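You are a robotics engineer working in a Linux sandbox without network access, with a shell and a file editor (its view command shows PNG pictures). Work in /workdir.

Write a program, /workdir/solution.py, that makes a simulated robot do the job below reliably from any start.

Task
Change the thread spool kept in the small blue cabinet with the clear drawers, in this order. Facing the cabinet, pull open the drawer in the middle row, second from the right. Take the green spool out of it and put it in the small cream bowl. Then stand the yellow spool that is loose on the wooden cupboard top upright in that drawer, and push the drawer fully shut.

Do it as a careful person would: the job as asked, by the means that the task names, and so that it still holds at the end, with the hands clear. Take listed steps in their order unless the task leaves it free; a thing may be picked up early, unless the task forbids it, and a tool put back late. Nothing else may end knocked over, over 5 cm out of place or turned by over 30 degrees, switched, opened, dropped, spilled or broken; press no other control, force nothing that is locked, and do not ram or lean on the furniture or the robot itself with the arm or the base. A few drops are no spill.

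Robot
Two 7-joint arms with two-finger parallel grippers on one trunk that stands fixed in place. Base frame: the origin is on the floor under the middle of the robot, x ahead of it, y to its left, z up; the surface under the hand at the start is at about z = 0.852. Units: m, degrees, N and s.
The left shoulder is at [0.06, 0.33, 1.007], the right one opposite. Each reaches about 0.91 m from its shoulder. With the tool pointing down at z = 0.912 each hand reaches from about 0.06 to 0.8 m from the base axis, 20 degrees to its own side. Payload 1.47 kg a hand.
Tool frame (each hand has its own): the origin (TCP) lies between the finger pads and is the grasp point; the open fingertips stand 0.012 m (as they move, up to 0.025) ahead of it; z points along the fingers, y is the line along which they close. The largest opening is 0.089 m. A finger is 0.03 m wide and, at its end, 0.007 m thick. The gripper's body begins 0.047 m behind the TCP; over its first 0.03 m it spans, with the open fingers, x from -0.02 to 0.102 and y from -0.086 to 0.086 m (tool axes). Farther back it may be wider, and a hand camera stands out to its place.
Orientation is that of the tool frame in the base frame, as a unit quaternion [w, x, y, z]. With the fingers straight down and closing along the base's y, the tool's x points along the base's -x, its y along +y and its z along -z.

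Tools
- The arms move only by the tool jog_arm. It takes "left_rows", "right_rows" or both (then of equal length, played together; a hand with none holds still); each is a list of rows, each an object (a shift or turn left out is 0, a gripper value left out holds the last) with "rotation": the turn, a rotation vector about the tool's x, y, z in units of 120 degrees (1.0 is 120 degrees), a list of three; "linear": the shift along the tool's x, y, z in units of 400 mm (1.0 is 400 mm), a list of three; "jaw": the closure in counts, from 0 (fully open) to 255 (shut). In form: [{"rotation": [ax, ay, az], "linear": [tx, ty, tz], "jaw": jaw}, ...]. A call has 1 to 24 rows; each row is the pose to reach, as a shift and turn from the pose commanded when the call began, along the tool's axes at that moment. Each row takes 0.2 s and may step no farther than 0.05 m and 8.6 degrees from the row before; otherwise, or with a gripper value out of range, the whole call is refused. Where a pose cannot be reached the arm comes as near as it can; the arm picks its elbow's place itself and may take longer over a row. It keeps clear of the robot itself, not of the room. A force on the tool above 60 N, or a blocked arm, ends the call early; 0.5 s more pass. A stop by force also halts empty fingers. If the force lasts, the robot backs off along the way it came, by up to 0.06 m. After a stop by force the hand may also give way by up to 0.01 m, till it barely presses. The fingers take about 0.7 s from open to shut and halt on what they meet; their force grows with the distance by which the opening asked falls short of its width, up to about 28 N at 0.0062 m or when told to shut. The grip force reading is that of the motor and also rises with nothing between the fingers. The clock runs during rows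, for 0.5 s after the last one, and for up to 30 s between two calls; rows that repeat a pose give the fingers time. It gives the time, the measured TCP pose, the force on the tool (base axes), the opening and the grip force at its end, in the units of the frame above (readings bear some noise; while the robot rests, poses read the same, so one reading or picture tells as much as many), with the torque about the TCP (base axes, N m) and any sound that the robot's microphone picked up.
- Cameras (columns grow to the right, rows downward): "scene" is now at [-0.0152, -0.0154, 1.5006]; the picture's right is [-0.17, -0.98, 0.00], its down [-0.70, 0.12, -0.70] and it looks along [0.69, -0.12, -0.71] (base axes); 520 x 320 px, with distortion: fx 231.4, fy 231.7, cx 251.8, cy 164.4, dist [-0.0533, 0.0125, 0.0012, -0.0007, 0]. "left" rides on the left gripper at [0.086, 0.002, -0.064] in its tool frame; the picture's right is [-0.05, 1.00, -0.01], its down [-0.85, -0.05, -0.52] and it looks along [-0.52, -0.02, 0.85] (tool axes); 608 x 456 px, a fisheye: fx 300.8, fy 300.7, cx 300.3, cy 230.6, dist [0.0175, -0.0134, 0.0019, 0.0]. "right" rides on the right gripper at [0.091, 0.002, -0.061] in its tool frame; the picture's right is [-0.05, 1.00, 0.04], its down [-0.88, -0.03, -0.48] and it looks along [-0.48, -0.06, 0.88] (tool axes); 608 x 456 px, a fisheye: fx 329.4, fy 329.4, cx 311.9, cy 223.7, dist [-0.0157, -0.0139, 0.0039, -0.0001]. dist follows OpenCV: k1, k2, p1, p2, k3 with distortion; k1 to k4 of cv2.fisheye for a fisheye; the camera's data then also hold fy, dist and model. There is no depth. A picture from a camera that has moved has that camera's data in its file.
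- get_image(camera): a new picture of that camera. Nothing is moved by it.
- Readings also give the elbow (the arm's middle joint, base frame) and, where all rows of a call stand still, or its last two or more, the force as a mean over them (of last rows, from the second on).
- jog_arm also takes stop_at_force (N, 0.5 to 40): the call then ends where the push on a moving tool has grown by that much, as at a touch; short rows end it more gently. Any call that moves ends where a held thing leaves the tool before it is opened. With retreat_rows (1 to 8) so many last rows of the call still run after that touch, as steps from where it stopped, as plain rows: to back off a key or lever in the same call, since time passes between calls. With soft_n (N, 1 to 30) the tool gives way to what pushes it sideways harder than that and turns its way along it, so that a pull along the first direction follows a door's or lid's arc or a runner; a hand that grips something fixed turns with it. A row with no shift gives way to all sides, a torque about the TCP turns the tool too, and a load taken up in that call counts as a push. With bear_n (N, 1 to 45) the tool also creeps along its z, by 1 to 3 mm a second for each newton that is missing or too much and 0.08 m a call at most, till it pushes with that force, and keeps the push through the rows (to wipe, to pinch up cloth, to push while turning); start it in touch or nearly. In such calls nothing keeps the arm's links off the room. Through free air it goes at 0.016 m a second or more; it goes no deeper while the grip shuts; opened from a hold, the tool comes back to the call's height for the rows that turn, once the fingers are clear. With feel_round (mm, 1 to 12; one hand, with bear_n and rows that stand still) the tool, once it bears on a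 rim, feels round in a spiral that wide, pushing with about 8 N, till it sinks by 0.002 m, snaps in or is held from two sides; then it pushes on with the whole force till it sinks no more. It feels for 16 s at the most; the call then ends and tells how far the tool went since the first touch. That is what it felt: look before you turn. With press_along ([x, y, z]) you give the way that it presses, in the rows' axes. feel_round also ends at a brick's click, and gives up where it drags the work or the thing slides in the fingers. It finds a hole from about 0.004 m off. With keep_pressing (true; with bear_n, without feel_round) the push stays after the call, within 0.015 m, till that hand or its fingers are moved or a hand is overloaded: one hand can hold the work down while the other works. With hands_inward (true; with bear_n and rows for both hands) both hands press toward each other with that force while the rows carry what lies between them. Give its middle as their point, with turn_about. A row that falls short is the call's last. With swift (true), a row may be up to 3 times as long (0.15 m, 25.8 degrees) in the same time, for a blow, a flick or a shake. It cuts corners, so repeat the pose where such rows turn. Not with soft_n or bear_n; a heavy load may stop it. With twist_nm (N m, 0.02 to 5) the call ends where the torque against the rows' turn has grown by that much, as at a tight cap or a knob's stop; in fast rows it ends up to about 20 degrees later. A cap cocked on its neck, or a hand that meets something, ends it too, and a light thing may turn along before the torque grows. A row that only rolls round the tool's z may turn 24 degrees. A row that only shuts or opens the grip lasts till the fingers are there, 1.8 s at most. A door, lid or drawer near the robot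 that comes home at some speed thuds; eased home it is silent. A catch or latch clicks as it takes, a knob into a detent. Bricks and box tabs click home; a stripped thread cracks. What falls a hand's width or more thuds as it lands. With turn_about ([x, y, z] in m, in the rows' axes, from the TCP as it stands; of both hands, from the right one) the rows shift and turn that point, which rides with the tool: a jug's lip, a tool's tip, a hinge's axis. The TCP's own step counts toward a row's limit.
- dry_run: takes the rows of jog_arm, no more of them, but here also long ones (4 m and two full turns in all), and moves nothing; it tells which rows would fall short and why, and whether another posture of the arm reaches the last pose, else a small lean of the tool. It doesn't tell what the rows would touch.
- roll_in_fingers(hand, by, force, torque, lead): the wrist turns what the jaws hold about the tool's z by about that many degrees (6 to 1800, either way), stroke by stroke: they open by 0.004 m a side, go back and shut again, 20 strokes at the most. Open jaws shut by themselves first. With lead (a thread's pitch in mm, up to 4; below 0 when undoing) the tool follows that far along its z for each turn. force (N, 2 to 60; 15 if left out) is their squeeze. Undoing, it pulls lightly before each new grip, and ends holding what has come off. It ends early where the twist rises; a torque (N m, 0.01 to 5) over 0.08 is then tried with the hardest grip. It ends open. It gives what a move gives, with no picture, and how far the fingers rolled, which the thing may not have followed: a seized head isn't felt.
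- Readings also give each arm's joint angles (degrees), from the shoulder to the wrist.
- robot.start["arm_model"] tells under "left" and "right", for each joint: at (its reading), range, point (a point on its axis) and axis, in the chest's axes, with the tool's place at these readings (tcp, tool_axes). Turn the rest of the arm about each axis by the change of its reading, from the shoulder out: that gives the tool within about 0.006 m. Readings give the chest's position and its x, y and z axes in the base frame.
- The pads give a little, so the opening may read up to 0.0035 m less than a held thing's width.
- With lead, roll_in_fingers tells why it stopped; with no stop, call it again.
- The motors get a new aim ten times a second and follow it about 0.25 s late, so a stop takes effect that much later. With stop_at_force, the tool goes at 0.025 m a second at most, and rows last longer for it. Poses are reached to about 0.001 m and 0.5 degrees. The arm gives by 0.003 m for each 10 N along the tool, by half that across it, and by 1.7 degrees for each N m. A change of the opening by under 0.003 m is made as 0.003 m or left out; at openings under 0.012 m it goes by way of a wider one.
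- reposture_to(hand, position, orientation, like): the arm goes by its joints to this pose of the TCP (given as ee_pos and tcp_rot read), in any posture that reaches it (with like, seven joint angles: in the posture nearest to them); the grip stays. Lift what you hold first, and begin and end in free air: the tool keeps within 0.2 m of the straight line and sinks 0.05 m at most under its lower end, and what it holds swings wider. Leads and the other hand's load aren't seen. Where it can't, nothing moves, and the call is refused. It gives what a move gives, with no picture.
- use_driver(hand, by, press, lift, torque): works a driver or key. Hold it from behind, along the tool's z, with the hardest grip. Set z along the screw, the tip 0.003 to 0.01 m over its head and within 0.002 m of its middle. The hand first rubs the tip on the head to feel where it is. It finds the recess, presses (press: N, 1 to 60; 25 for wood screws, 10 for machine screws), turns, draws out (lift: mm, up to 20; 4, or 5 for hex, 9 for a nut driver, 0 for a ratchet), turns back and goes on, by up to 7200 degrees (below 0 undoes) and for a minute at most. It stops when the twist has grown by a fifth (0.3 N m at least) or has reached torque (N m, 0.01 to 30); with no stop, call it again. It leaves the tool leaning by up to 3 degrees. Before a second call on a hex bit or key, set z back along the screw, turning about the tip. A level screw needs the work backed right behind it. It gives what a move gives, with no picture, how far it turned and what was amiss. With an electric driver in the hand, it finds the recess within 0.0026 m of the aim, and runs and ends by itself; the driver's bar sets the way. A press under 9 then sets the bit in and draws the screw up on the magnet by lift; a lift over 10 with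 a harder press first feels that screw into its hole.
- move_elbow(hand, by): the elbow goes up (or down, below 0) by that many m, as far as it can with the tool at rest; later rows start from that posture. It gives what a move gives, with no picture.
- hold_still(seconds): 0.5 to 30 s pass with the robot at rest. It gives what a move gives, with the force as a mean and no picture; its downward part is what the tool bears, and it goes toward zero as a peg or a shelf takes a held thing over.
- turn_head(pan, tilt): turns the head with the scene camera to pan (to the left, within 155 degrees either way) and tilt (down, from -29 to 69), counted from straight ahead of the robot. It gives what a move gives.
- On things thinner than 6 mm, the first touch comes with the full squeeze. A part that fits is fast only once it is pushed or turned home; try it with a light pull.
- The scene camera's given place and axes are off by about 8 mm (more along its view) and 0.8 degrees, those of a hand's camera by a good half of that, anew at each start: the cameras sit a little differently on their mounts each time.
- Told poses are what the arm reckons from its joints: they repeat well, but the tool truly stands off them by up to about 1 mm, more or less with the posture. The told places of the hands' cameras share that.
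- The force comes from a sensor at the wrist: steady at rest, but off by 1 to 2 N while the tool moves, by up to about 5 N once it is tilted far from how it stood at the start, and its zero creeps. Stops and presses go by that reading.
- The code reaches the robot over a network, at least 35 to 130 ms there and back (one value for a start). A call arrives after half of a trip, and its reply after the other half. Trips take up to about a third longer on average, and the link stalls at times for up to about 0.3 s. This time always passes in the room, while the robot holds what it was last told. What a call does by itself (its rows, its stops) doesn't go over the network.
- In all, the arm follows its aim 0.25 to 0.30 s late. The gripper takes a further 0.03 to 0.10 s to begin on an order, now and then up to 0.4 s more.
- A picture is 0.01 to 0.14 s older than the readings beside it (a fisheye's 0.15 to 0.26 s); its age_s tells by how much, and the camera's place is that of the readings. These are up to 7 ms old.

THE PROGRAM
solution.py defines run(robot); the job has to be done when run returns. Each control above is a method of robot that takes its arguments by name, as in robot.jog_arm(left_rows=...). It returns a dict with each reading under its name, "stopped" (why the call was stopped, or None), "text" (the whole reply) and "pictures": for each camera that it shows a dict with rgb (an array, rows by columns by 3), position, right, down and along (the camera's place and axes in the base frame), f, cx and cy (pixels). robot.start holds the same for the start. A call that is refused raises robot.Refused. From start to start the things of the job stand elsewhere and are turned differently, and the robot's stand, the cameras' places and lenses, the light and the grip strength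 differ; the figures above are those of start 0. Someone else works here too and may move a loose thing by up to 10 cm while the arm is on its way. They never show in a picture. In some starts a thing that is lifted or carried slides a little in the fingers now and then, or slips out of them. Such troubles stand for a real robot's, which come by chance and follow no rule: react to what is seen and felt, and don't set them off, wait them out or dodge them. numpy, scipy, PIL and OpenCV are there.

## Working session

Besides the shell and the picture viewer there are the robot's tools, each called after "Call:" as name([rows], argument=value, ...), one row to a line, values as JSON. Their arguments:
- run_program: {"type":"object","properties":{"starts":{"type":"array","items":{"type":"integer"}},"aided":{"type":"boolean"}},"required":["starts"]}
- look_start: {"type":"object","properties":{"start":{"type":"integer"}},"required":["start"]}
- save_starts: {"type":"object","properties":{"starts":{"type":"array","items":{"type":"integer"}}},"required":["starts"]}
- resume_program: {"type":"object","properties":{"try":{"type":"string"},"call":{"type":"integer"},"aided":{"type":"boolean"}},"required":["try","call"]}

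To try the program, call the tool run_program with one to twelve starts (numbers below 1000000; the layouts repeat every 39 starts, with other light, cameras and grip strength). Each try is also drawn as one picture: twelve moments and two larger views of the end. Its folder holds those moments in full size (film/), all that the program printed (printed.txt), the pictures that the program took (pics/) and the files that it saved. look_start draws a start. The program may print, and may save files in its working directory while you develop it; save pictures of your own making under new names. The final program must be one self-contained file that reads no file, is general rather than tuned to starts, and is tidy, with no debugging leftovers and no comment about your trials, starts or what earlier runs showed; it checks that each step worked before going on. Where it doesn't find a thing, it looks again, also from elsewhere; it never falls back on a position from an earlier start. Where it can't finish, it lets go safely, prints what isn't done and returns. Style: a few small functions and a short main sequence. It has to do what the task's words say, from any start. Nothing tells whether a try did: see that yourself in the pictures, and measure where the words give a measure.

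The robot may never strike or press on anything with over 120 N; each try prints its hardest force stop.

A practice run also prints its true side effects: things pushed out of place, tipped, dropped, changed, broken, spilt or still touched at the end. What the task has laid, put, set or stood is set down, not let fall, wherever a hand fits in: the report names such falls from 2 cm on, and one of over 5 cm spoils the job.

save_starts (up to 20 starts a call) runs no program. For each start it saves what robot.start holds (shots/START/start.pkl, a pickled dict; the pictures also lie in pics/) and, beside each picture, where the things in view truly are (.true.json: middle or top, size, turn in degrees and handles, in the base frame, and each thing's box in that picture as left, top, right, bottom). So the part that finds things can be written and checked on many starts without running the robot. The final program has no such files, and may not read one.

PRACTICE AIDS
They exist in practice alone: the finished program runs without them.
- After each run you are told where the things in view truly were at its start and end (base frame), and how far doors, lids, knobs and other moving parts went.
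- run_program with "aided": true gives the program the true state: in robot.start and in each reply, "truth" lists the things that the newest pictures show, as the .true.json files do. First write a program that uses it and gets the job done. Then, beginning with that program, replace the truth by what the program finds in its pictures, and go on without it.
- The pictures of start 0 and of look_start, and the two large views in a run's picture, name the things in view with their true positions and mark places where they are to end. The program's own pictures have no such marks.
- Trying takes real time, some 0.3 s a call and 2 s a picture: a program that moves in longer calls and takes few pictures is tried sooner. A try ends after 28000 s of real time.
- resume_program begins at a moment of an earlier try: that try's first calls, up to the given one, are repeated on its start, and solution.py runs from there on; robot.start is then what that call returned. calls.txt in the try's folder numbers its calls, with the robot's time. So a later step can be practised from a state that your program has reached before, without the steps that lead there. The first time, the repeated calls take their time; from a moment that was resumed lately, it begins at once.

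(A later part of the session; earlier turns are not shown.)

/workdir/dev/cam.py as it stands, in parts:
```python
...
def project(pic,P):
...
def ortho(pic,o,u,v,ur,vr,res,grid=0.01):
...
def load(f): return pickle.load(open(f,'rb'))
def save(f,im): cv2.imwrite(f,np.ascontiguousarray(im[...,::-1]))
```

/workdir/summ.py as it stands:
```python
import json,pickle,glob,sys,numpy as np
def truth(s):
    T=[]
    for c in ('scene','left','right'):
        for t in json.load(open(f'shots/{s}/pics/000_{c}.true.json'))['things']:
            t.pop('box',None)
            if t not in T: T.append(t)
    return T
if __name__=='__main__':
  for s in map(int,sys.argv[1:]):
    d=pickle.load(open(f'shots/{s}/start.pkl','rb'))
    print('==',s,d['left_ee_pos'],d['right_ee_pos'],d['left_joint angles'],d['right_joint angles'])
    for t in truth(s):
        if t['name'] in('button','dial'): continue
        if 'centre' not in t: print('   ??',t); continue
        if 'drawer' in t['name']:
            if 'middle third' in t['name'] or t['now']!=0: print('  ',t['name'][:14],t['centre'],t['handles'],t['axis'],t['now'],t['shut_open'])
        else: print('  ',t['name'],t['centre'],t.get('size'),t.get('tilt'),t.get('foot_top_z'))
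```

Call:
resume_program(try="004_start35", call=27, aided=true)

```text
start 35: the program ran to its end; ended at 70 s after 23 calls; force stops 0; side effects: none; picture: runs/006_start35/film.png
truly, at the start (base frame, m): middle third trimmings cabinet drawer middle [0.695, 0.118, 0.931], slid to 0.0 (shut 0.0, open 0.13); thread spool middle [0.721, 0.088, 0.939], turned -93.0 degrees; small bowl middle [0.621, -0.188, 0.857], turned -97.0 degrees; thread spool middle [0.378, -0.413, 0.857], turned -105.0 degrees; button middle [0.667, 0.101, 0.987], turned -85.0 degrees; dial middle [0.468, -0.338, 0.883], turned to 0.0 degrees (shut 0.0, open 355.0); button middle [0.657, 0.241, 0.987], turned -96.0 degrees; button middle [0.657, 0.001, 0.987], turned -88.0 degrees; top third trimmings cabinet drawer middle [0.695, 0.118, 1.001], slid to 0.0 (shut 0.0, open 0.13); button middle [0.698, 0.138, 0.987], turned -46.0 degrees; drying timer middle [0.468, -0.338, 0.852], turned -96.0 degrees; water bottle cap middle [0.608, -0.405, 1.043], turned -96.0 degrees; top right trimmings cabinet drawer middle [0.685, 0.012, 1.001], slid to 0.0 (shut 0.0, open 0.13); button middle [0.697, 0.224, 0.987], turned -56.0 degrees; top second trimmings cabinet drawer middle [0.705, 0.223, 1.001], slid to 0.0 (shut 0.0, open 0.13); button middle [0.705, 0.026, 0.987], turned 169.0 degrees
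truly, at the end (base frame, m): middle third trimmings cabinet drawer middle [0.566, 0.13, 0.931], slid to 0.1294 (shut 0.0, open 0.13); thread spool middle [0.606, 0.112, 0.939], turned -98.0 degrees; small bowl middle [0.621, -0.188, 0.857], turned -97.0 degrees; thread spool middle [0.378, -0.413, 0.857], turned -105.0 degrees; middle third trimmings cabinet drawer inside top [0.568, 0.13, 0.916], turned -96.0 degrees; top third trimmings cabinet drawer middle [0.695, 0.118, 1.001], slid to -0.0 (shut 0.0, open 0.13); button middle [0.698, 0.138, 0.987], turned -46.0 degrees; button middle [0.657, 0.241, 0.987], turned -96.0 degrees; button middle [0.657, 0.001, 0.987], turned -88.0 degrees; top right trimmings cabinet drawer middle [0.685, 0.012, 1.001], slid to 0.0 (shut 0.0, open 0.13); button middle [0.697, 0.224, 0.987], turned -56.0 degrees; top second trimmings cabinet drawer middle [0.705, 0.223, 1.001], slid to 0.0 (shut 0.0, open 0.13); button middle [0.705, 0.026, 0.987], turned 169.0 degrees; button middle [0.706, 0.249, 0.987], turned -30.0 degrees; button middle [0.75, 0.127, 0.987], turned -62.0 degrees; middle right trimmings cabinet drawer middle [0.685, 0.012, 0.931], slid to 0.0 (shut 0.0, open 0.13)
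truly, parts that move: middle third trimmings cabinet drawer slides from 0 (shut) to 130 (open) mm: 0 at the start, 0 to 129.6 on the way, 129.4 at the end; dial turns from 0 (shut) to 355 (open) degrees: 0 at the start, 0 to 0 on the way, 0 at the end; top third trimmings cabinet drawer slides from 0 (shut) to 130 (open) mm: 0 at the start, 0 to 0 on the way, -0 at the end; top right trimmings cabinet drawer slides from 0 (shut) to 130 (open) mm: 0 at the start, 0 to 0 on the way, 0 at the end; top second trimmings cabinet drawer slides from 0 (shut) to 130 (open) mm: 0 at the start, 0 to 0 on the way, 0 at the end; middle right trimmings cabinet drawer slides from 0 (shut) to 130 (open) mm: 0 at the start, 0 to 0 on the way, 0 at the end
   green [(array([-0.1142,  0.0268]), 0)] [-0.2, -0.1, -0.1] [0.1296]
jaw 250 0.0012 0.1 [-0.3, 0.0, -0.2]
move left [0.5728 0.1029 1.0317] err [-0.0011 -0.0003  0.0002] 0.05  F [-0.1, 0.6, 0.0] op 0.0012
move left [0.5868 0.1015 0.9997] err [0.0013 0.0007 0.0011] 0.14  F [-0.1, 0.4, 0.1] op 0.0012
move left [0.5868 0.1015 0.9817] err [0.0006 0.0006 0.0107] 0.18 stopped in row 1 F [-0.2, 0.2, 0.9] op 0.0008
   green [(array([-0.1142,  0.0268]), 0)] [-0.1, 0.4, 0.0] [0.1295]
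touch [-0.00523671  0.00117367  0.00068238]
move left [0.5875 0.1021 0.9917] err [ 0.0001 -0.0001  0.0006] 0.23  F [-0.3, 0.4, 2.7] op 0.0004
   green [(array([-0.1143,  0.0278]), 0)] [-0.4, 0.5, 2.9] [0.1294]
move left [0.588  0.109  0.9923] err [-0.0002  0.     -0.0001] 0.16  F [0.0, 0.3, 2.4] op 0.0012
   green [(array([-0.1157,  0.0216]), 0)] [-0.2, 0.0, 2.7] [0.1294]
move left [0.5886 0.1163 0.9922] err [-0.0002 -0.0004  0.0002] 0.0  F [0.2, 0.2, 2.4] op 0.0012
   green [(array([-0.1162,  0.0165]), 0)] [0.4, 0.0, 2.7] [0.1294]
move left [0.5891 0.1229 0.9924] err [ 0.0001 -0.0001 -0.0001] 0.11  F [0.3, -0.3, 2.5] op 0.0012
   green [(array([-0.1165,  0.0095]), 1)] [0.0, -0.3, 3.0] [0.1295]
move left [0.5793 0.1243 0.9923] err [ 0.0002 -0.0003 -0.0001] 0.11  F [-0.2, 0.5, 2.9] op 0.0012
   green [(array([-0.1115,  0.01  ]), 12)] [-0.1, 0.2, 3.1] [0.1295]
move left [0.5691 0.1257 0.9921] err [ 0.0004 -0.0009 -0.0014] 0.11  F [-0.2, 0.2, 0.0] op 0.0012
   green [(array([-0.1271,  0.0144]), 0)] [-0.2, -0.1, -0.1] [0.1294]
move left [0.5595 0.1257 0.9908] err [-0.0004  0.0004  0.    ] 0.0  F [0.1, 0.6, 0.1] op 0.0012
   green [(array([-0.1271,  0.0144]), 0)] [-0.2, 0.8, 0.3] [0.1294]
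move left [0.5396 0.1277 1.0508] err [-0.0003 -0.0004  0.0005] 0.36  F [0.2, 0.1, 0.3] op 0.0888
   green [(array([-0.1271,  0.0144]), 0)] [-0.2, 0.0, 0.3] [0.1294]
```

```bash
cd /workdir; cat >> dev/cam.py <<'E'
from scipy.spatial.transform import Rotation as Rot
def tool(st,h):
    q=st[h+'_tcp_rot']; return np.array(st[h+'_ee_pos']),Rot.from_quat([*q[1:],q[0]]).as_matrix()
np.set_printoptions(precision=4,suppress=True,linewidth=200)
E
cat > t.py <<'E'
import sys; sys.path.insert(0,'dev')
from cam import *
acc=[0,0]
for s in range(39):
    d=load(f'shots/{s}/start.pkl')
    for h in('left','right'):
        p,R=tool(d,h)
        for i,sg in enumerate((-1,1)):
            acc[i]=acc[i]+ortho(d['pictures'][h],p+R[:,1]*sg*0.04445,R[:,0],R[:,2],(-0.025,0.035),(-0.045,0.035),0.0002,0).astype(float)/78
ims=[]
for a in acc:
    a=(255*(a/255)**0.5).astype(np.uint8)
    for x in(-0.015,0.015):
        for z in (0.012,-0.025): cv2.circle(a,(int((x+0.025)/0.0002),int((0.035-z)/0.0002)),2,(255,0,0),-1)
    ims.append(a)
d=load('shots/29/start.pkl'); p,R=tool(d,'right'); pic=d['pictures']['right']
im=cv2.resize((255*(pic['rgb']/255)**0.5).astype(np.uint8),None,fx=3,fy=3,interpolation=cv2.INTER_CUBIC)
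for sg in(-1,1):
  for x in(-0.015,0.015):
    for z in (0.012,-0.025):
      for y in(0.04445,0.0510):
        u=project(pic,p+R@[x,sg*y,z])*3+1; cv2.circle(im,(int(u[0]),int(u[1])),2,(255,0,0),-1)
im=im[760:1260,300:1600]
top=np.hstack(ims); top=np.pad(top,((0,0),(0,1300-top.shape[1]),(0,0)))
save('m.png',np.vstack([top,im]))
E
python3 t.py
```

```text
(no output)
```

View /workdir/m.png

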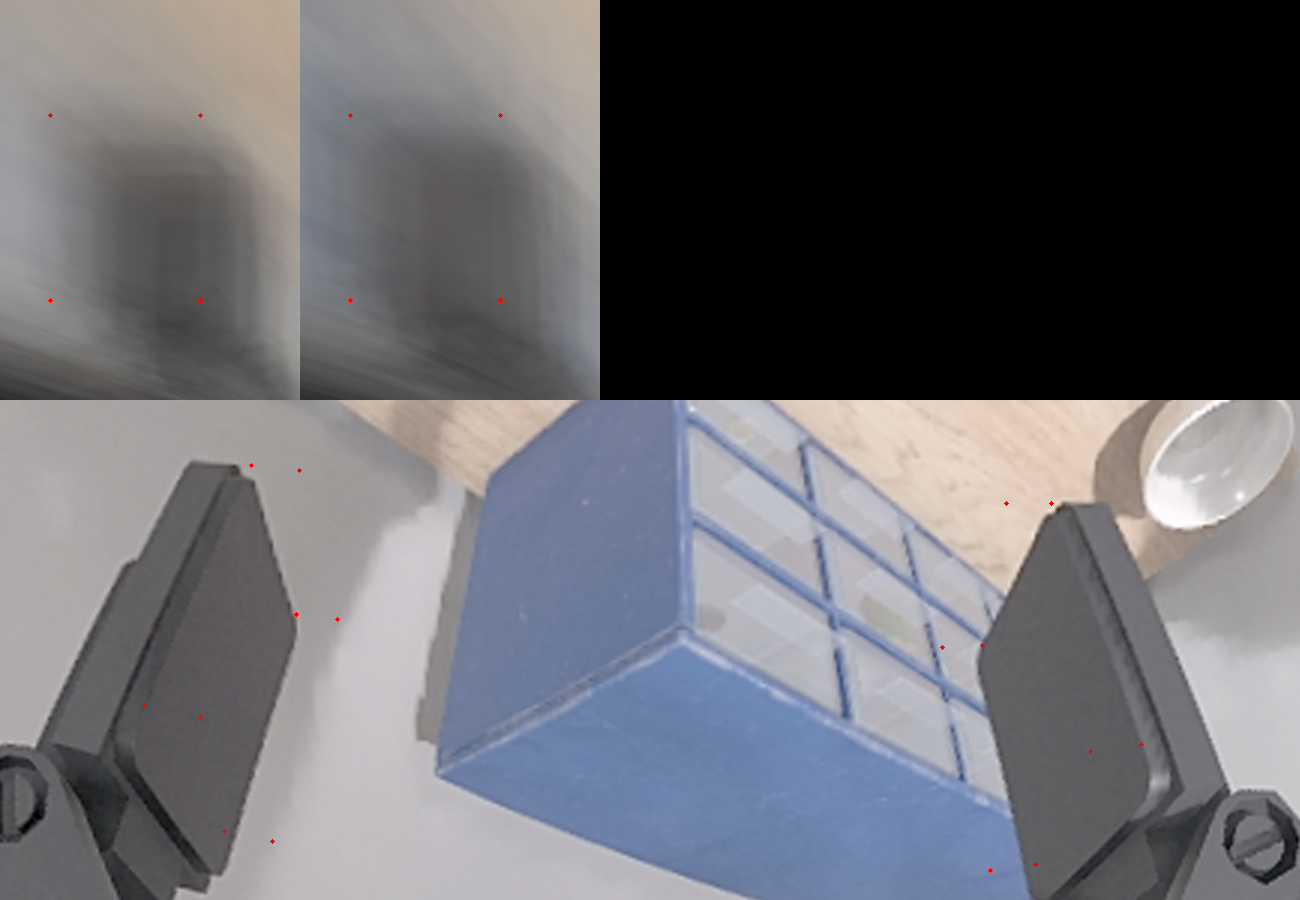

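```bash
cd /workdir; cat > dev/vis0.py <<'E'
from cam import *
from scipy.ndimage import map_coordinates
def sample(img,pic,P):
    u=project(pic,P)
    return map_coordinates(img,[u[...,1],u[...,0]],order=1,cval=np.nan)
def search(score,mean,spread,rounds=12,count=150):
    rng=np.random.default_rng(0); mean=np.array(mean,float); spread=np.array(spread,float); cov=np.eye(len(mean))
    for _ in range(rounds):
        st=rng.multivariate_normal(0*mean,cov,count)
        el=st[np.argsort(-score(mean+st*spread))[:count//8]]
        mean=mean+el.mean(0)*spread; cov=0.3*cov+0.7*el.T@el/len(el)
    return mean,score(mean[None])[0]
def tipz(w): return np.sqrt(0.055**2-(w/2-0.009)**2)-0.030
FP=dict(xo=0.015,yo=0.007,xt=0.0145,zt=0.0,z3=-0.001,x4=-0.014,y3=0.0,y4=0.0)
def finger_edges(w,d,F=FP):
    t=tipz(w); y=w/2
    E=[((F['xo'],y+F['yo'],t-0.002),(F['xo'],y+F['yo'],t-0.012),(0,1,0)),
       ((F['xt'],y+0.003,t+F['zt']),(F['xt'],y+0.006,t+F['zt']),(0.7,0,0.7)),
       ((-0.011,y+F['y3'],t+F['z3']),(0.011,y+F['y3'],t+F['z3']),(0,-1,0.5)),
       ((F['x4'],y+F['y4'],t-0.004),(F['x4'],y+F['y4'],t-0.03),(0,-1,0))]
    P=np.concatenate([np.linspace(a,b,8)[:,None]+np.outer([-d,d],n) for a,b,n in E])
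    return np.concatenate([P,P*[1,-1,1]])
def calib(views,F=FP):
    # views: list of (pic,p,R,w); returns offset in tool axes
    off=np.zeros(3)
    for d,sp in((0.005,0.007),(0.002,0.003),(0.0006,0.001)):
        def score(x):
            s=0
            for pic,p,R,w in views:
                g=cv2.GaussianBlur(pic['rgb'].max(2).astype(np.float32),(0,0),d*800)
                v=sample(g,pic,p+(finger_edges(w,d,F)-x[:,None,None])@R.T)
                s=s+np.nan_to_num(np.arcsinh((v[...,1]-v[...,0])/10)).mean(1)
            return s/len(views)
        off,sc=search(score,off,[sp]*3)
    return off,sc
E
cat > t.py <<'E'
import sys,json; sys.path.insert(0,'dev')
from vis0 import *
A=[];ims=[]
for s in range(39):
    d=load(f'shots/{s}/start.pkl')
    for h in('left','right'):
        p,R=tool(d,h); pic=d['pictures'][h]
        off,sc=calib([(pic,p,R,0.0889)])
        C=np.array([pic['right'],pic['down'],pic['along']])
        A.append([*(C@R@off*1000),sc])
        if s in(29,8,3,14) :
            im=cv2.resize((255*(pic['rgb']/255)**0.5).astype(np.uint8),None,fx=2,fy=2,interpolation=cv2.INTER_CUBIC)
            for u in project(pic,p+(finger_edges(0.0889,0)[:,0]-off)@R.T)*2+0.5: cv2.circle(im,(round(u[0]),round(u[1])),1,(255,0,0),-1)
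            ims.append(im[500:900,150:1080])
A=np.array(A); print(A.mean(0),A.std(0),A.min(0),A.max(0)); print(np.sort(A[:,2]).round(0))
save('m.png',np.vstack([np.hstack(ims[i:i+2]) for i in(0,2,4,6)]))
E
time python3 t.py
```

```text
[1.0415 0.8157 2.2172 2.2941] [3.1686 3.1576 6.2629 0.2726] [ -5.6556  -5.0307 -18.6901   1.502 ] [ 7.0759  6.375  15.5635  2.9338]
[-19. -12. -10.  -9.  -8.  -7.  -6.  -6.  -6.  -6.  -5.  -4.  -4.  -3.  -3.  -3.  -2.  -2.  -2.  -2.  -1.  -0.   0.   0.   1.   1.   1.   1.   1.   1.   1.   1.   1.   2.   2.   2.   2.   2.   2.
   3.   3.   3.   3.   3.   3.   4.   4.   4.   4.   4.   4.   4.   4.   5.   5.   5.   5.   5.   6.   6.   7.   7.   8.   8.   8.   8.   8.   9.   9.  10.  10.  11.  12.  12.  14.  14.  15.  16.]
real	0m34.257s
user	0m33.725s
sys	0m0.316s
```

View /workdir/m.png

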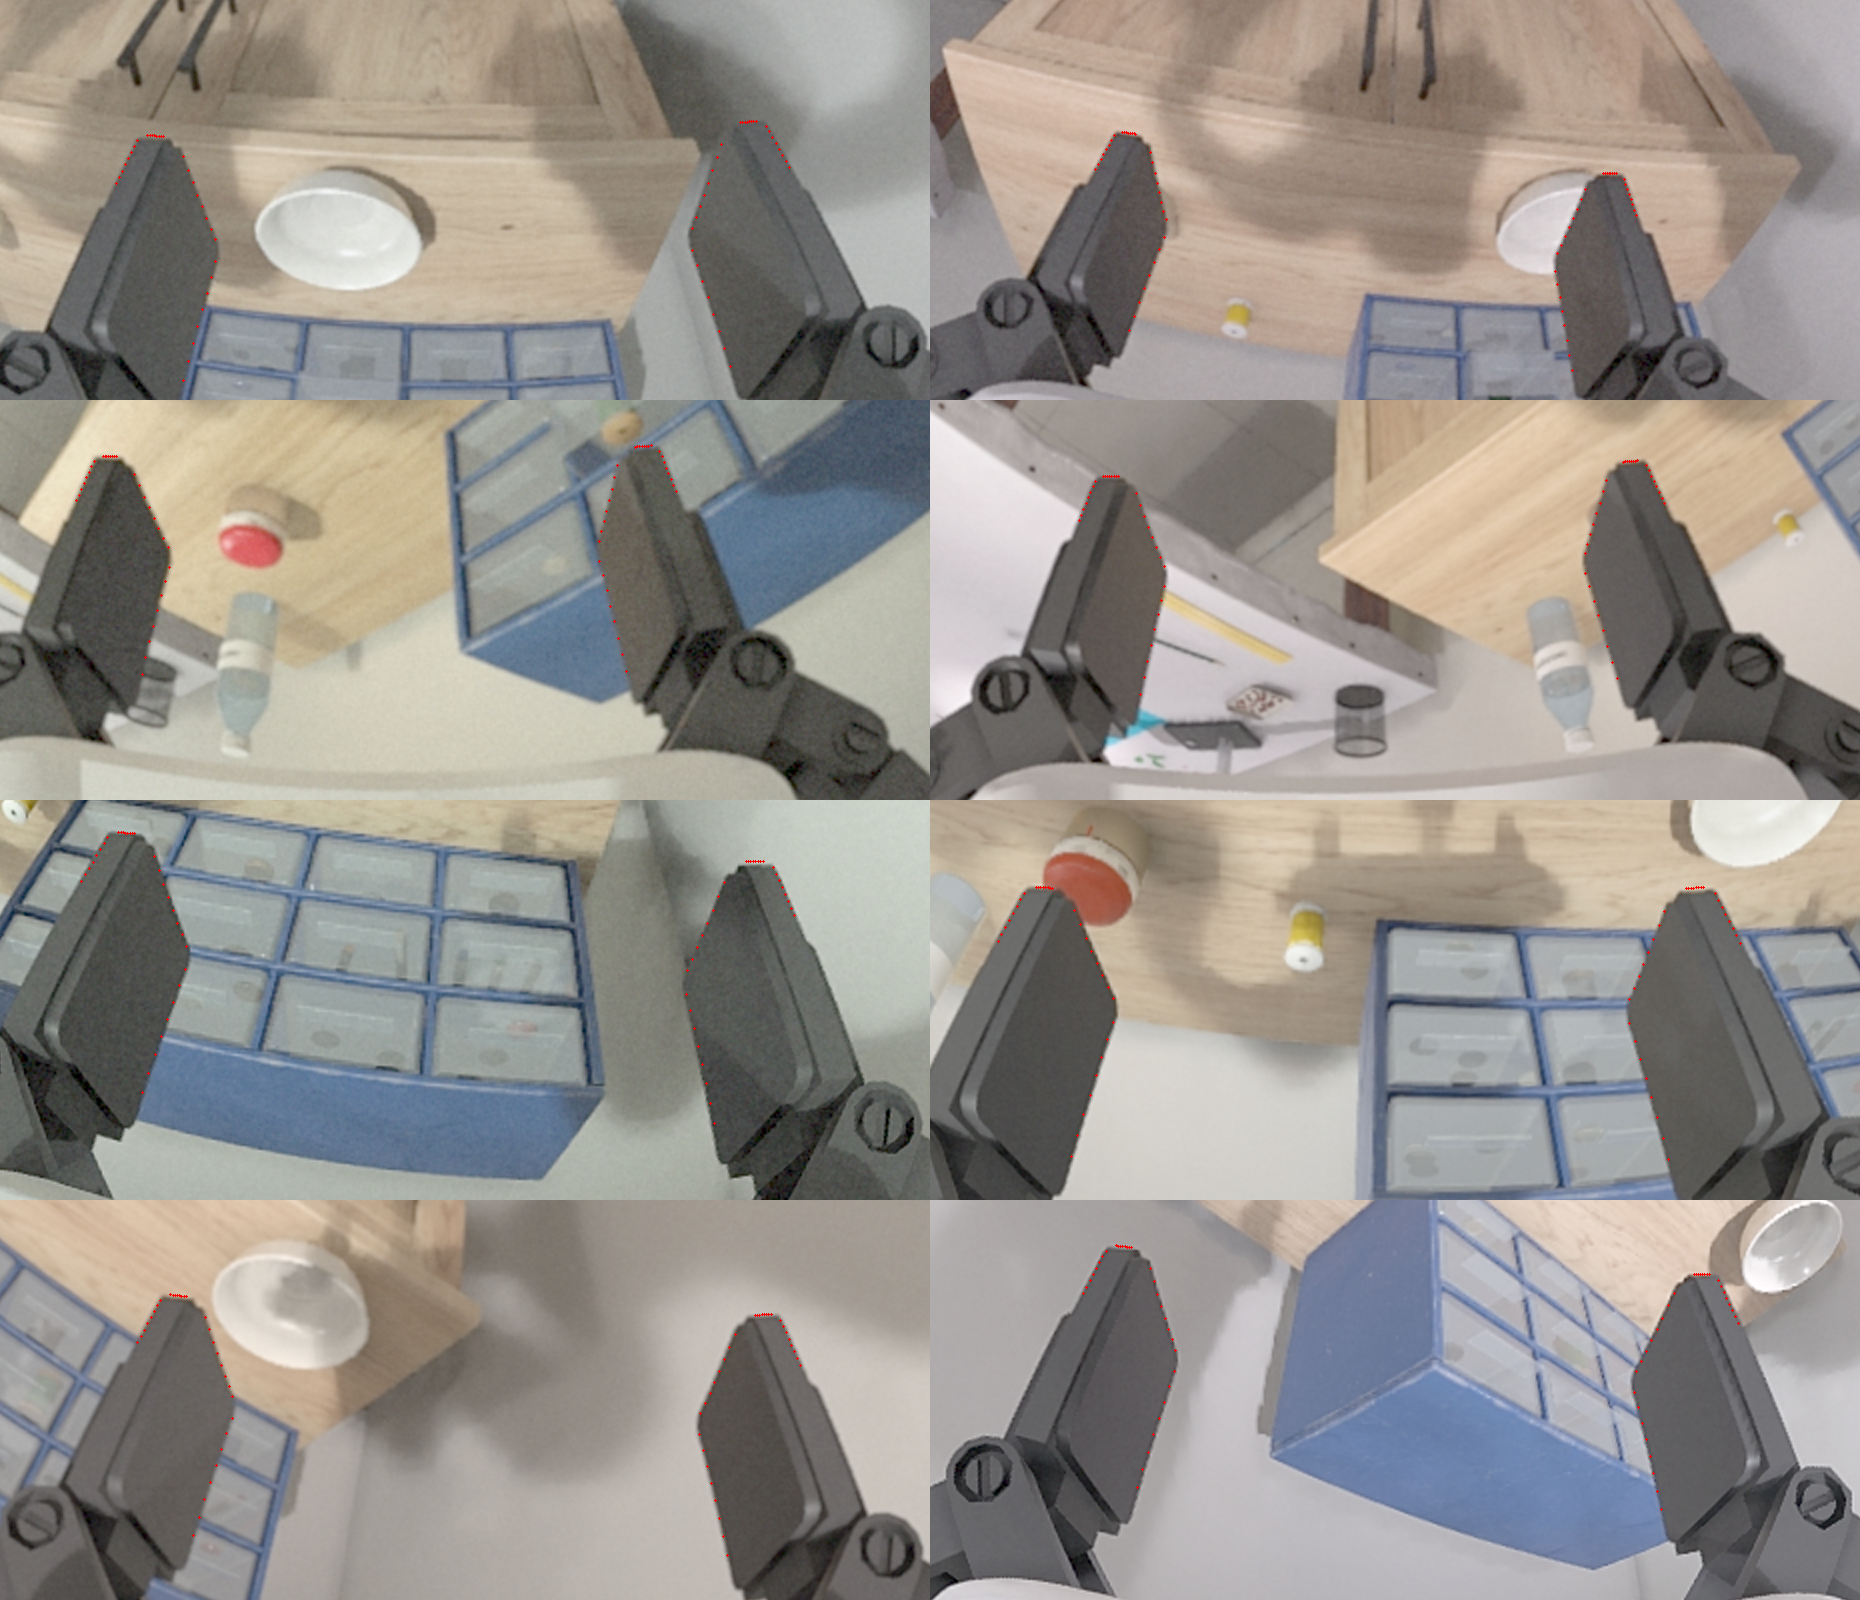

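```bash
cd /workdir; cat > t.py <<'E'
import sys,json,glob; sys.path.insert(0,'dev')
from vis0 import *
S=[load(f) for f in sorted(glob.glob('runs/004_start35/snap*left.pkl'))]
V=[(s['pic'],*tool(s['st'],'left'),s['st']['left_opening']) for s in S]
for v in V: print(calib([v]),v[3])
off,_=calib([V[i] for i in (0,4,5,6,7)])
for pic,p,R,w in V: pic['position']=pic['position']+R@off
out=np.array([-0.129,0.0125,0]); out/=np.linalg.norm(out); up=np.array([0,0,1.]); rt=np.cross(up,out); k=0.1296/0.132
O=np.array([0.610,0.1263,0.834])-out*0.009
a=ortho(V[0][0],O,rt*k,up*k,(-0.29,0.19),(-0.02,0.25),0.0003)
b=ortho(V[5][0],O+up*0.1153*k,rt*k,-out*k,(-0.08,0.08),(-0.18,0.03),0.0003)
c=ortho(V[5][0],O+up*0.139*k,rt*k,-out*k,(-0.08,0.08),(-0.18,0.03),0.0003)
d=ortho(V[7][0],np.array([0.592,0.101,0.916]),out,up,(-0.04,0.04),(-0.03,0.075),0.00015)
row=np.hstack([b[:699],c[:699],d[:699]])[:,:a.shape[1]]
save('m.png',np.vstack([a[:,:row.shape[1]],row]))
E
python3 t.py
```

```text
(array([-0.0069, -0.0033,  0.0064]), np.float32(2.5458994)) 0.0888
(array([-0.0076, -0.0036,  0.0057]), np.float32(2.250627)) 0.0728
(array([-0.005 , -0.0029,  0.0035]), np.float32(2.017856)) 0.0608
(array([-0.0063, -0.0032,  0.005 ]), np.float32(2.6133852)) 0.0608
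(array([-0.007 , -0.0031,  0.0058]), np.float32(2.7619991)) 0.082
(array([-0.007 , -0.0032,  0.0053]), np.float32(2.4065242)) 0.082
(array([-0.0069, -0.003 ,  0.0057]), np.float32(2.7262456)) 0.082
(array([-0.0067, -0.0032,  0.0057]), np.float32(2.3794389)) 0.082
(array([-0.0068, -0.0033,  0.0058]), np.float32(2.5716407)) 0.082
```

View /workdir/m.png

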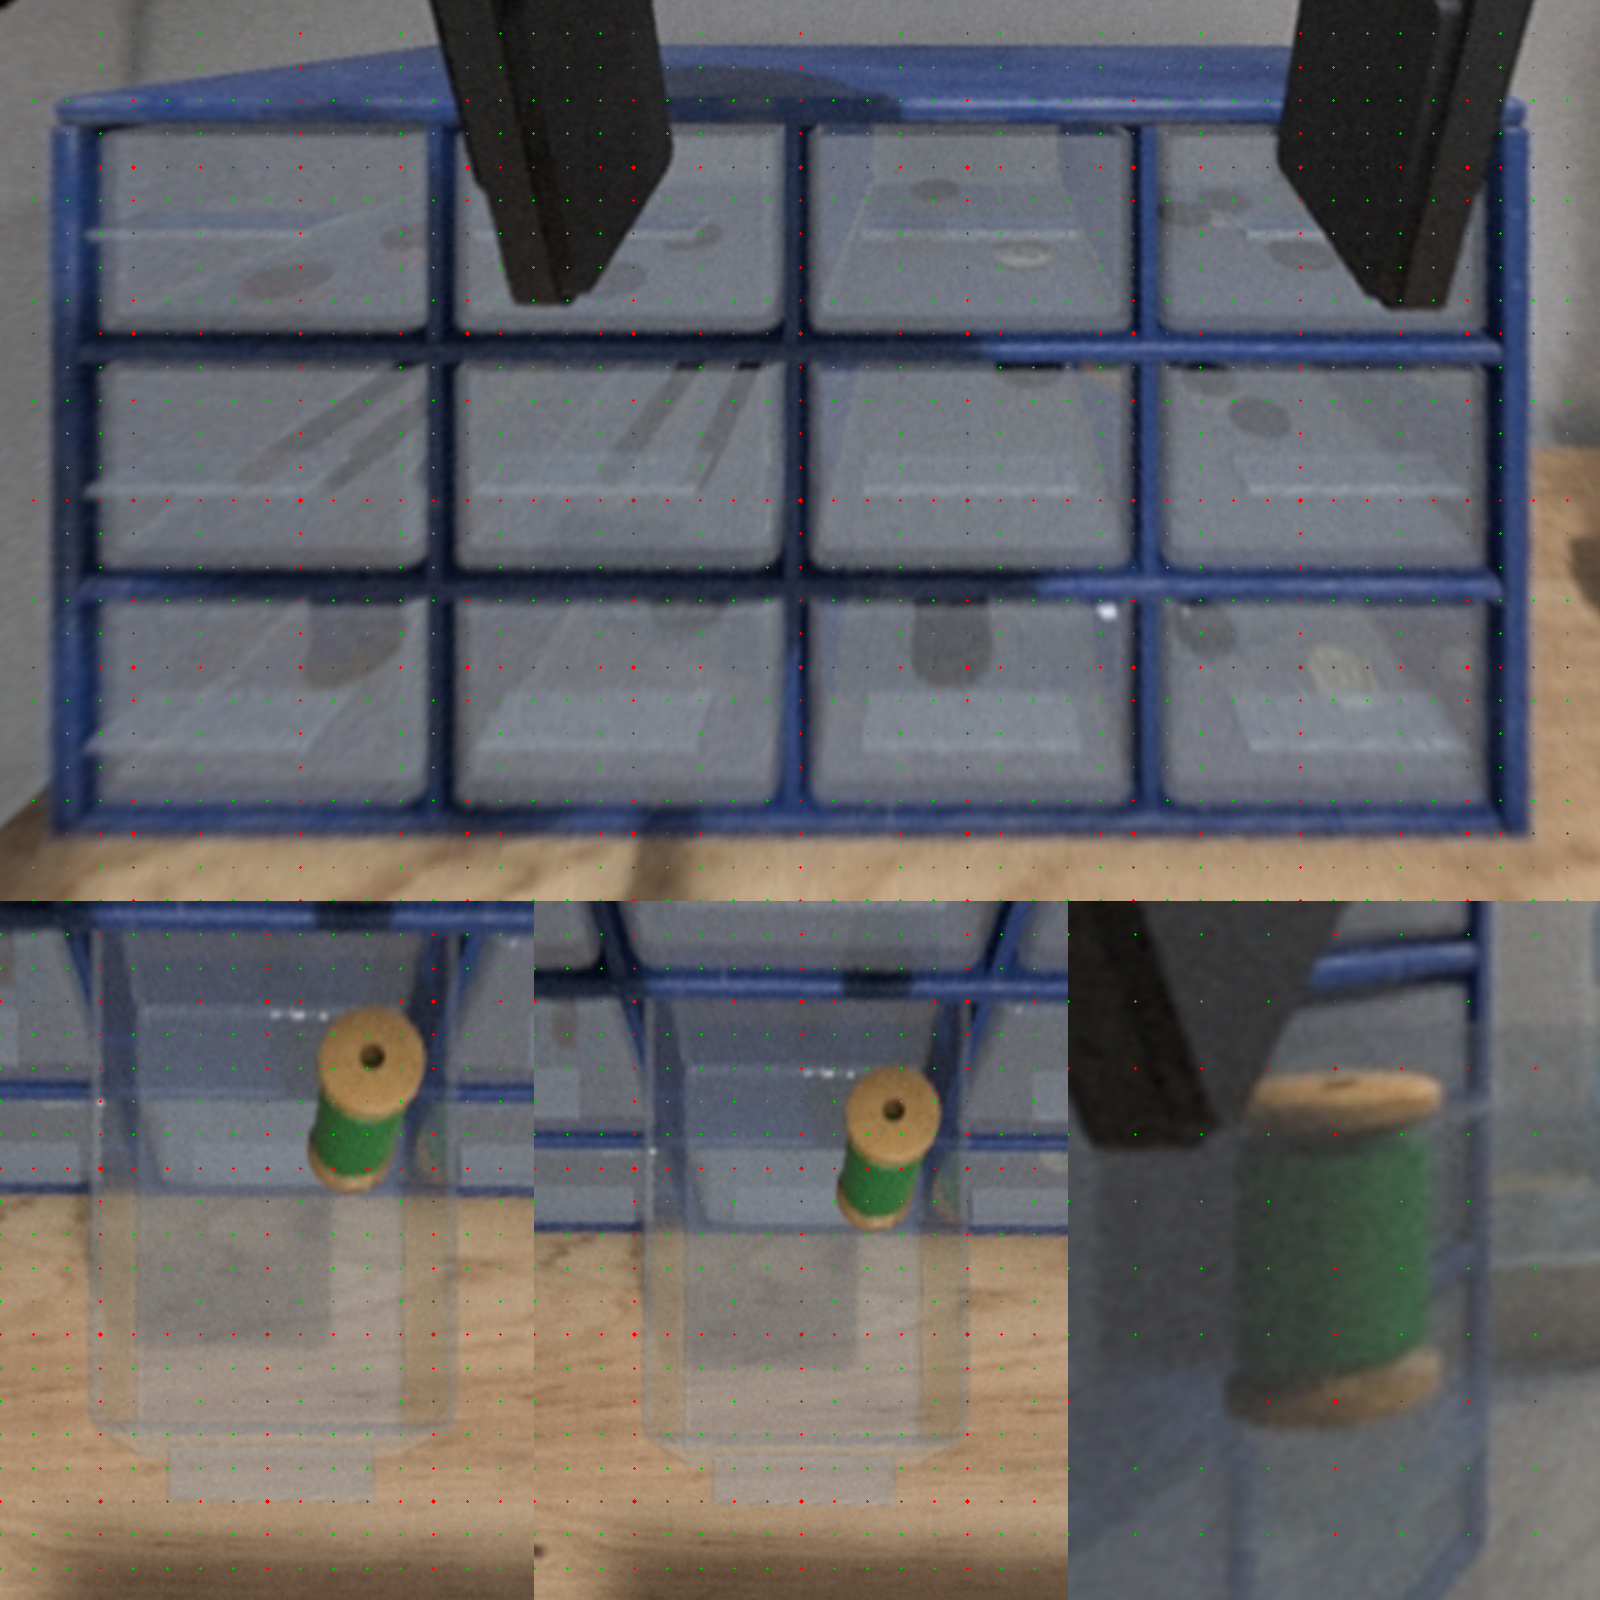

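```bash
cd /workdir; cat >> dev/vis0.py <<'E'
import sys; sys.path.insert(0,'/workdir')
from summ import truth
def true_cab(s):
    T=truth(s%39); d=[t for t in T if t['name']=='middle third trimmings cabinet drawer'][0]
    return cab_from(T)
COLS={'left':-2,'second':-1,'third':0,'right':1}; ROWS={'bottom':-1,'middle':0,'top':1}
def cab_from(T):
    from scipy.optimize import least_squares
    D=[t for t in T if t['name'].endswith('cabinet drawer')]
    z=[t['foot_top_z'][0] for t in T if t['name'] in('small bowl','drying timer')]
    def res(x):
        R=Rot.from_euler('z',x[3]).as_matrix(); r=[]
        for t in D:
            w=t['name'].split(); b=COLS[w[1]]*0.1078; zz=ROWS[w[0]]*0.0713
            r+=list(x[:3]+R@(x[4]*np.array([0.009,b,0.1153+zz])+[t['now'],0,0])-t['handles'][0])
            r+=list(x[:3]+R@(x[4]*np.array([0.009-0.0877,b,0.0992+zz])+[t['now'],0,0])-t['centre'])
            r+=list((R[:2,0]-t['axis'][:2])*0.1)+[x[4]*0.132-t['shut_open'][1]]
        return r+[x[2]-v for v in z]
    d=D[0]
    return least_squares(res,[*d['centre'],np.arctan2(d['axis'][1],d['axis'][0])%(2*np.pi),1]).x
E
cat > t.py <<'E'
import sys,json,glob; sys.path.insert(0,'dev')
from vis0 import *
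from scipy.optimize import minimize
pb=[];pz=[];hz=[]
for s in range(39):
    D=[t for t in truth(s) if t['name'].endswith('cabinet drawer')]; k=D[0]['shut_open'][1]/0.132
    for a in D:
        hz.append((a['handles'][0][2]-a['centre'][2])/k)
        for b in D:
            wa,wb=a['name'].split(),b['name'].split(); dc=COLS[wa[1]]-COLS[wb[1]]; dr=ROWS[wa[0]]-ROWS[wb[0]]
            if dc>0 and a['now']==b['now']: pb.append(np.linalg.norm(np.subtract(a['centre'],b['centre'])[:2])/dc/k)
            if dr>0: pz.append((a['centre'][2]-b['centre'][2])/dr/k)
print(np.mean(pb),np.std(pb),np.mean(pz),np.std(pz),np.mean(hz)); print(true_cab(35))
S=[load(f) for f in sorted(glob.glob('runs/004_start35/snap*left.pkl'))]
V=[(s['pic'],*tool(s['st'],'left'),s['st']['left_opening']) for s in S]
d=load('shots/35/start.pkl'); V.append((d['pictures']['left'],*tool(d,'left'),0.0889))
off,_=calib([V[i] for i in (0,4,5,6,7)]); print(off)
def edges(d,hw=0.0492,lo=0.0795,hi=0.1412):
    E=[]
    for c in(-2,-1,0,1):
        for r in(-1,0,1):
            if c==0 and r<=0: continue
            o=np.array([0,c*0.1078,r*0.0713])
            for a,b,n in(((0,-0.04,lo),(0,0.04,lo),(0,0,1)),((0,-0.04,hi),(0,0.04,hi),(0,0,-1)),((0,-hw,lo+0.008),(0,-hw,hi-0.008),(0,1,0)),((0,hw,lo+0.008),(0,hw,hi-0.008),(0,-1,0))):
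                E.append(o+np.linspace(a,b,6)[:,None]+np.outer([-d,d],n))
    return np.concatenate(E)
G=[cv2.GaussianBlur(v[0]['rgb'][...,0].astype(np.float32),(0,0),0.8) for v in V]
def score(X,idx,d):
    out=[]
    for x in X:
        x=np.r_[x,np.zeros(15-len(x))]
        P=x[:3]+x[4]*edges(d,0.0492+x[12],0.0795+x[13],0.1412-x[13])@Rot.from_euler('z',x[3]).as_matrix().T; s=0
        for i in idx:
            pic,p,R,w=V[i]; C=Rot.from_rotvec(x[8:11]).as_matrix()@np.array([pic['right'],pic['down'],pic['along']])
            q=dict(pic,position=pic['position']+R@(off+x[5:8]),right=C[0],down=C[1],along=C[2],f=pic['f']*(1+x[11]),fy=pic['fy']*(1+x[11]))
            v=sample(G[i],q,P); s+=np.nan_to_num(np.arcsinh((v[:,1]-v[:,0])/15)).mean()
        out.append(s/len(idx))
    return np.array(out)
x0=true_cab(35); idx=range(len(V))
x,s=search(lambda X:score(X,idx,0.002),x0,[0.003,0.003,0.003,0.01,0.01],8,60); print(x-x0,s)
x,s=search(lambda X:score(X,idx,0.001),x,[0.001,0.001,0.001,0.003,0.003],8,60); print(x-x0,s)
for sp in ([0.001]*3+[0.003]*2+[0.001]*3+[0.005]*3+[0,0.0005,0.0005],[0.001]*3+[0.003]*2+[0.001]*3+[0.005]*3+[0.005,0.0005,0.0005]):
    y,s=search(lambda X:score(X,idx,0.001),np.r_[x,np.zeros(9)],sp,30,120); print(y[:5]-x0,y[5:],s)
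E
time python3 t.py
```

```text
0.1079093237172115 0.00043493491176198497 0.07142843303196991 0.00043073923910268315 0.01615871170102235
[0.6183 0.1254 0.8337 3.0432 0.9825]
[-0.0069 -0.0032  0.0058]
[ 0.0034 -0.0015 -0.0007 -0.0018 -0.0062] 1.121877
[ 0.0038 -0.0017 -0.0012 -0.0006 -0.0025] 0.7894384
[ 0.0042 -0.0017  0.0009  0.0024 -0.006 ] [-0.0006  0.0004 -0.0001  0.0073  0.0006  0.0007  0.      0.      0.001 ] 0.8878094
[ 0.0042 -0.0017  0.0009  0.0022 -0.0057] [-0.0008  0.0005  0.0001  0.0072  0.0011  0.0007 -0.0011  0.      0.001 ] 0.8879999
real	0m17.994s
user	0m17.:00s
sys	0m0.132s
```

```bash
cd /workdir; cat > t.py <<'E'
import sys,json,glob; sys.path.insert(0,'dev')
from vis0 import *
def chroma(rgb):
    l=np.log(cv2.GaussianBlur(rgb.astype(np.float32),(0,0),0.8)+10); return l[...,0]-l[...,1],l[...,1]-l[...,2]
D={}
for s in range(39):
    d=load(f'shots/{s}/start.pkl'); x=true_cab(s); Rc=Rot.from_euler('z',x[3]).as_matrix()
    W=lambda P:x[:3]+x[4]*np.array(P)@Rc.T
    for h in('left','right'):
        pic=d['pictures'][h]; p,R=tool(d,h); off,_=calib([(pic,p,R,0.0889)]); pic['position']=pic['position']+R@off
        u,v=chroma(pic['rgb']); dark=pic['rgb'].max(2).astype(float)
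        def col(P,pc=50):
            a=np.array([sample(u,pic,P),sample(v,pic,P)]); return np.nanpercentile(a,pc,axis=1) if np.isfinite(a).any() else np.full(2,np.nan)
        G=W([(a,b,0) for a in np.linspace(0.02,0.25,20) for b in np.linspace(-0.25,0.6,60)])
        wood=col(G); D.setdefault('wood',[]).append(wood)
        D.setdefault('wood90',[]).append(col(G,98)-wood); D.setdefault('wood25',[]).append(col(G,25)-wood)
        D.setdefault('bluetop',[]).append(col(W([(-0.05,b,0.22) for b in np.linspace(-0.25,0.15,30)]))-wood)
        for t in json.load(open(f'shots/{s}/pics/000_{h}.true.json'))['things']:
            if 'box' in t and 'centre' in t and (t['name'] in('small bowl','dial','water bottle') or t['name']=='thread spool' and abs(t['foot_top_z'][0]-x[2])<0.005):
                c=np.array(t['centre']); e=(pic['position']-c)*[1,1,0]; e/=np.linalg.norm(e)
                if t['name']=='thread spool': c=c+e*0.012
                if t['name']=='dial': c=c+[0,0,0.008]
                D.setdefault(t['name'],[]).append(col(c+np.random.randn(30,3)*0.002)-wood)
        D.setdefault('bottlefoot',[]).append(col(W([-0.042,0.538,0.03]+np.random.randn(30,3)*0.005))-wood)
for k,a in D.items():
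    a=np.array(a); print(k,len(a),np.nanpercentile(a,[0,5,50,95,100],axis=0).T.round(2).tolist())
E
python3 t.py
```

```text
wood 78 [[0.01, 0.09, 0.18, 0.26, 0.33], [0.1, 0.16, 0.24, 0.33, 0.37]]
wood90 78 [[0.04, 0.05, 0.35, 0.83, 1.06], [0.02, 0.03, 0.04, 0.08, 0.13]]
wood25 78 [[-0.04, -0.03, -0.02, -0.01, -0.01], [-0.09, -0.06, -0.02, -0.01, -0.01]]
bluetop 78 [[-0.61, -0.56, -0.42, -0.17, -0.13], [-0.76, -0.72, -0.61, -0.24, -0.17]]
small bowl 78 [[-0.2, -0.19, -0.15, -0.13, -0.1], [-0.26, -0.24, -0.18, -0.14, -0.12]]
thread spool 73 [[-0.08, -0.03, 0.05, 0.14, 0.16], [-0.13, 0.38, 1.06, 1.53, 1.67]]
dial 54 [[0.59, 0.73, 1.08, 1.29, 1.41], [-0.51, -0.41, -0.17, 0.33, 0.77]]
bottlefoot 78 [[-0.26, -0.22, -0.19, -0.14, -0.1], [-0.29, -0.27, -0.2, -0.14, -0.11]]
water bottle 4 [[-0.2, -0.2, -0.18, -0.17, -0.17], [-0.21, -0.21, -0.19, -0.18, -0.18]]
```

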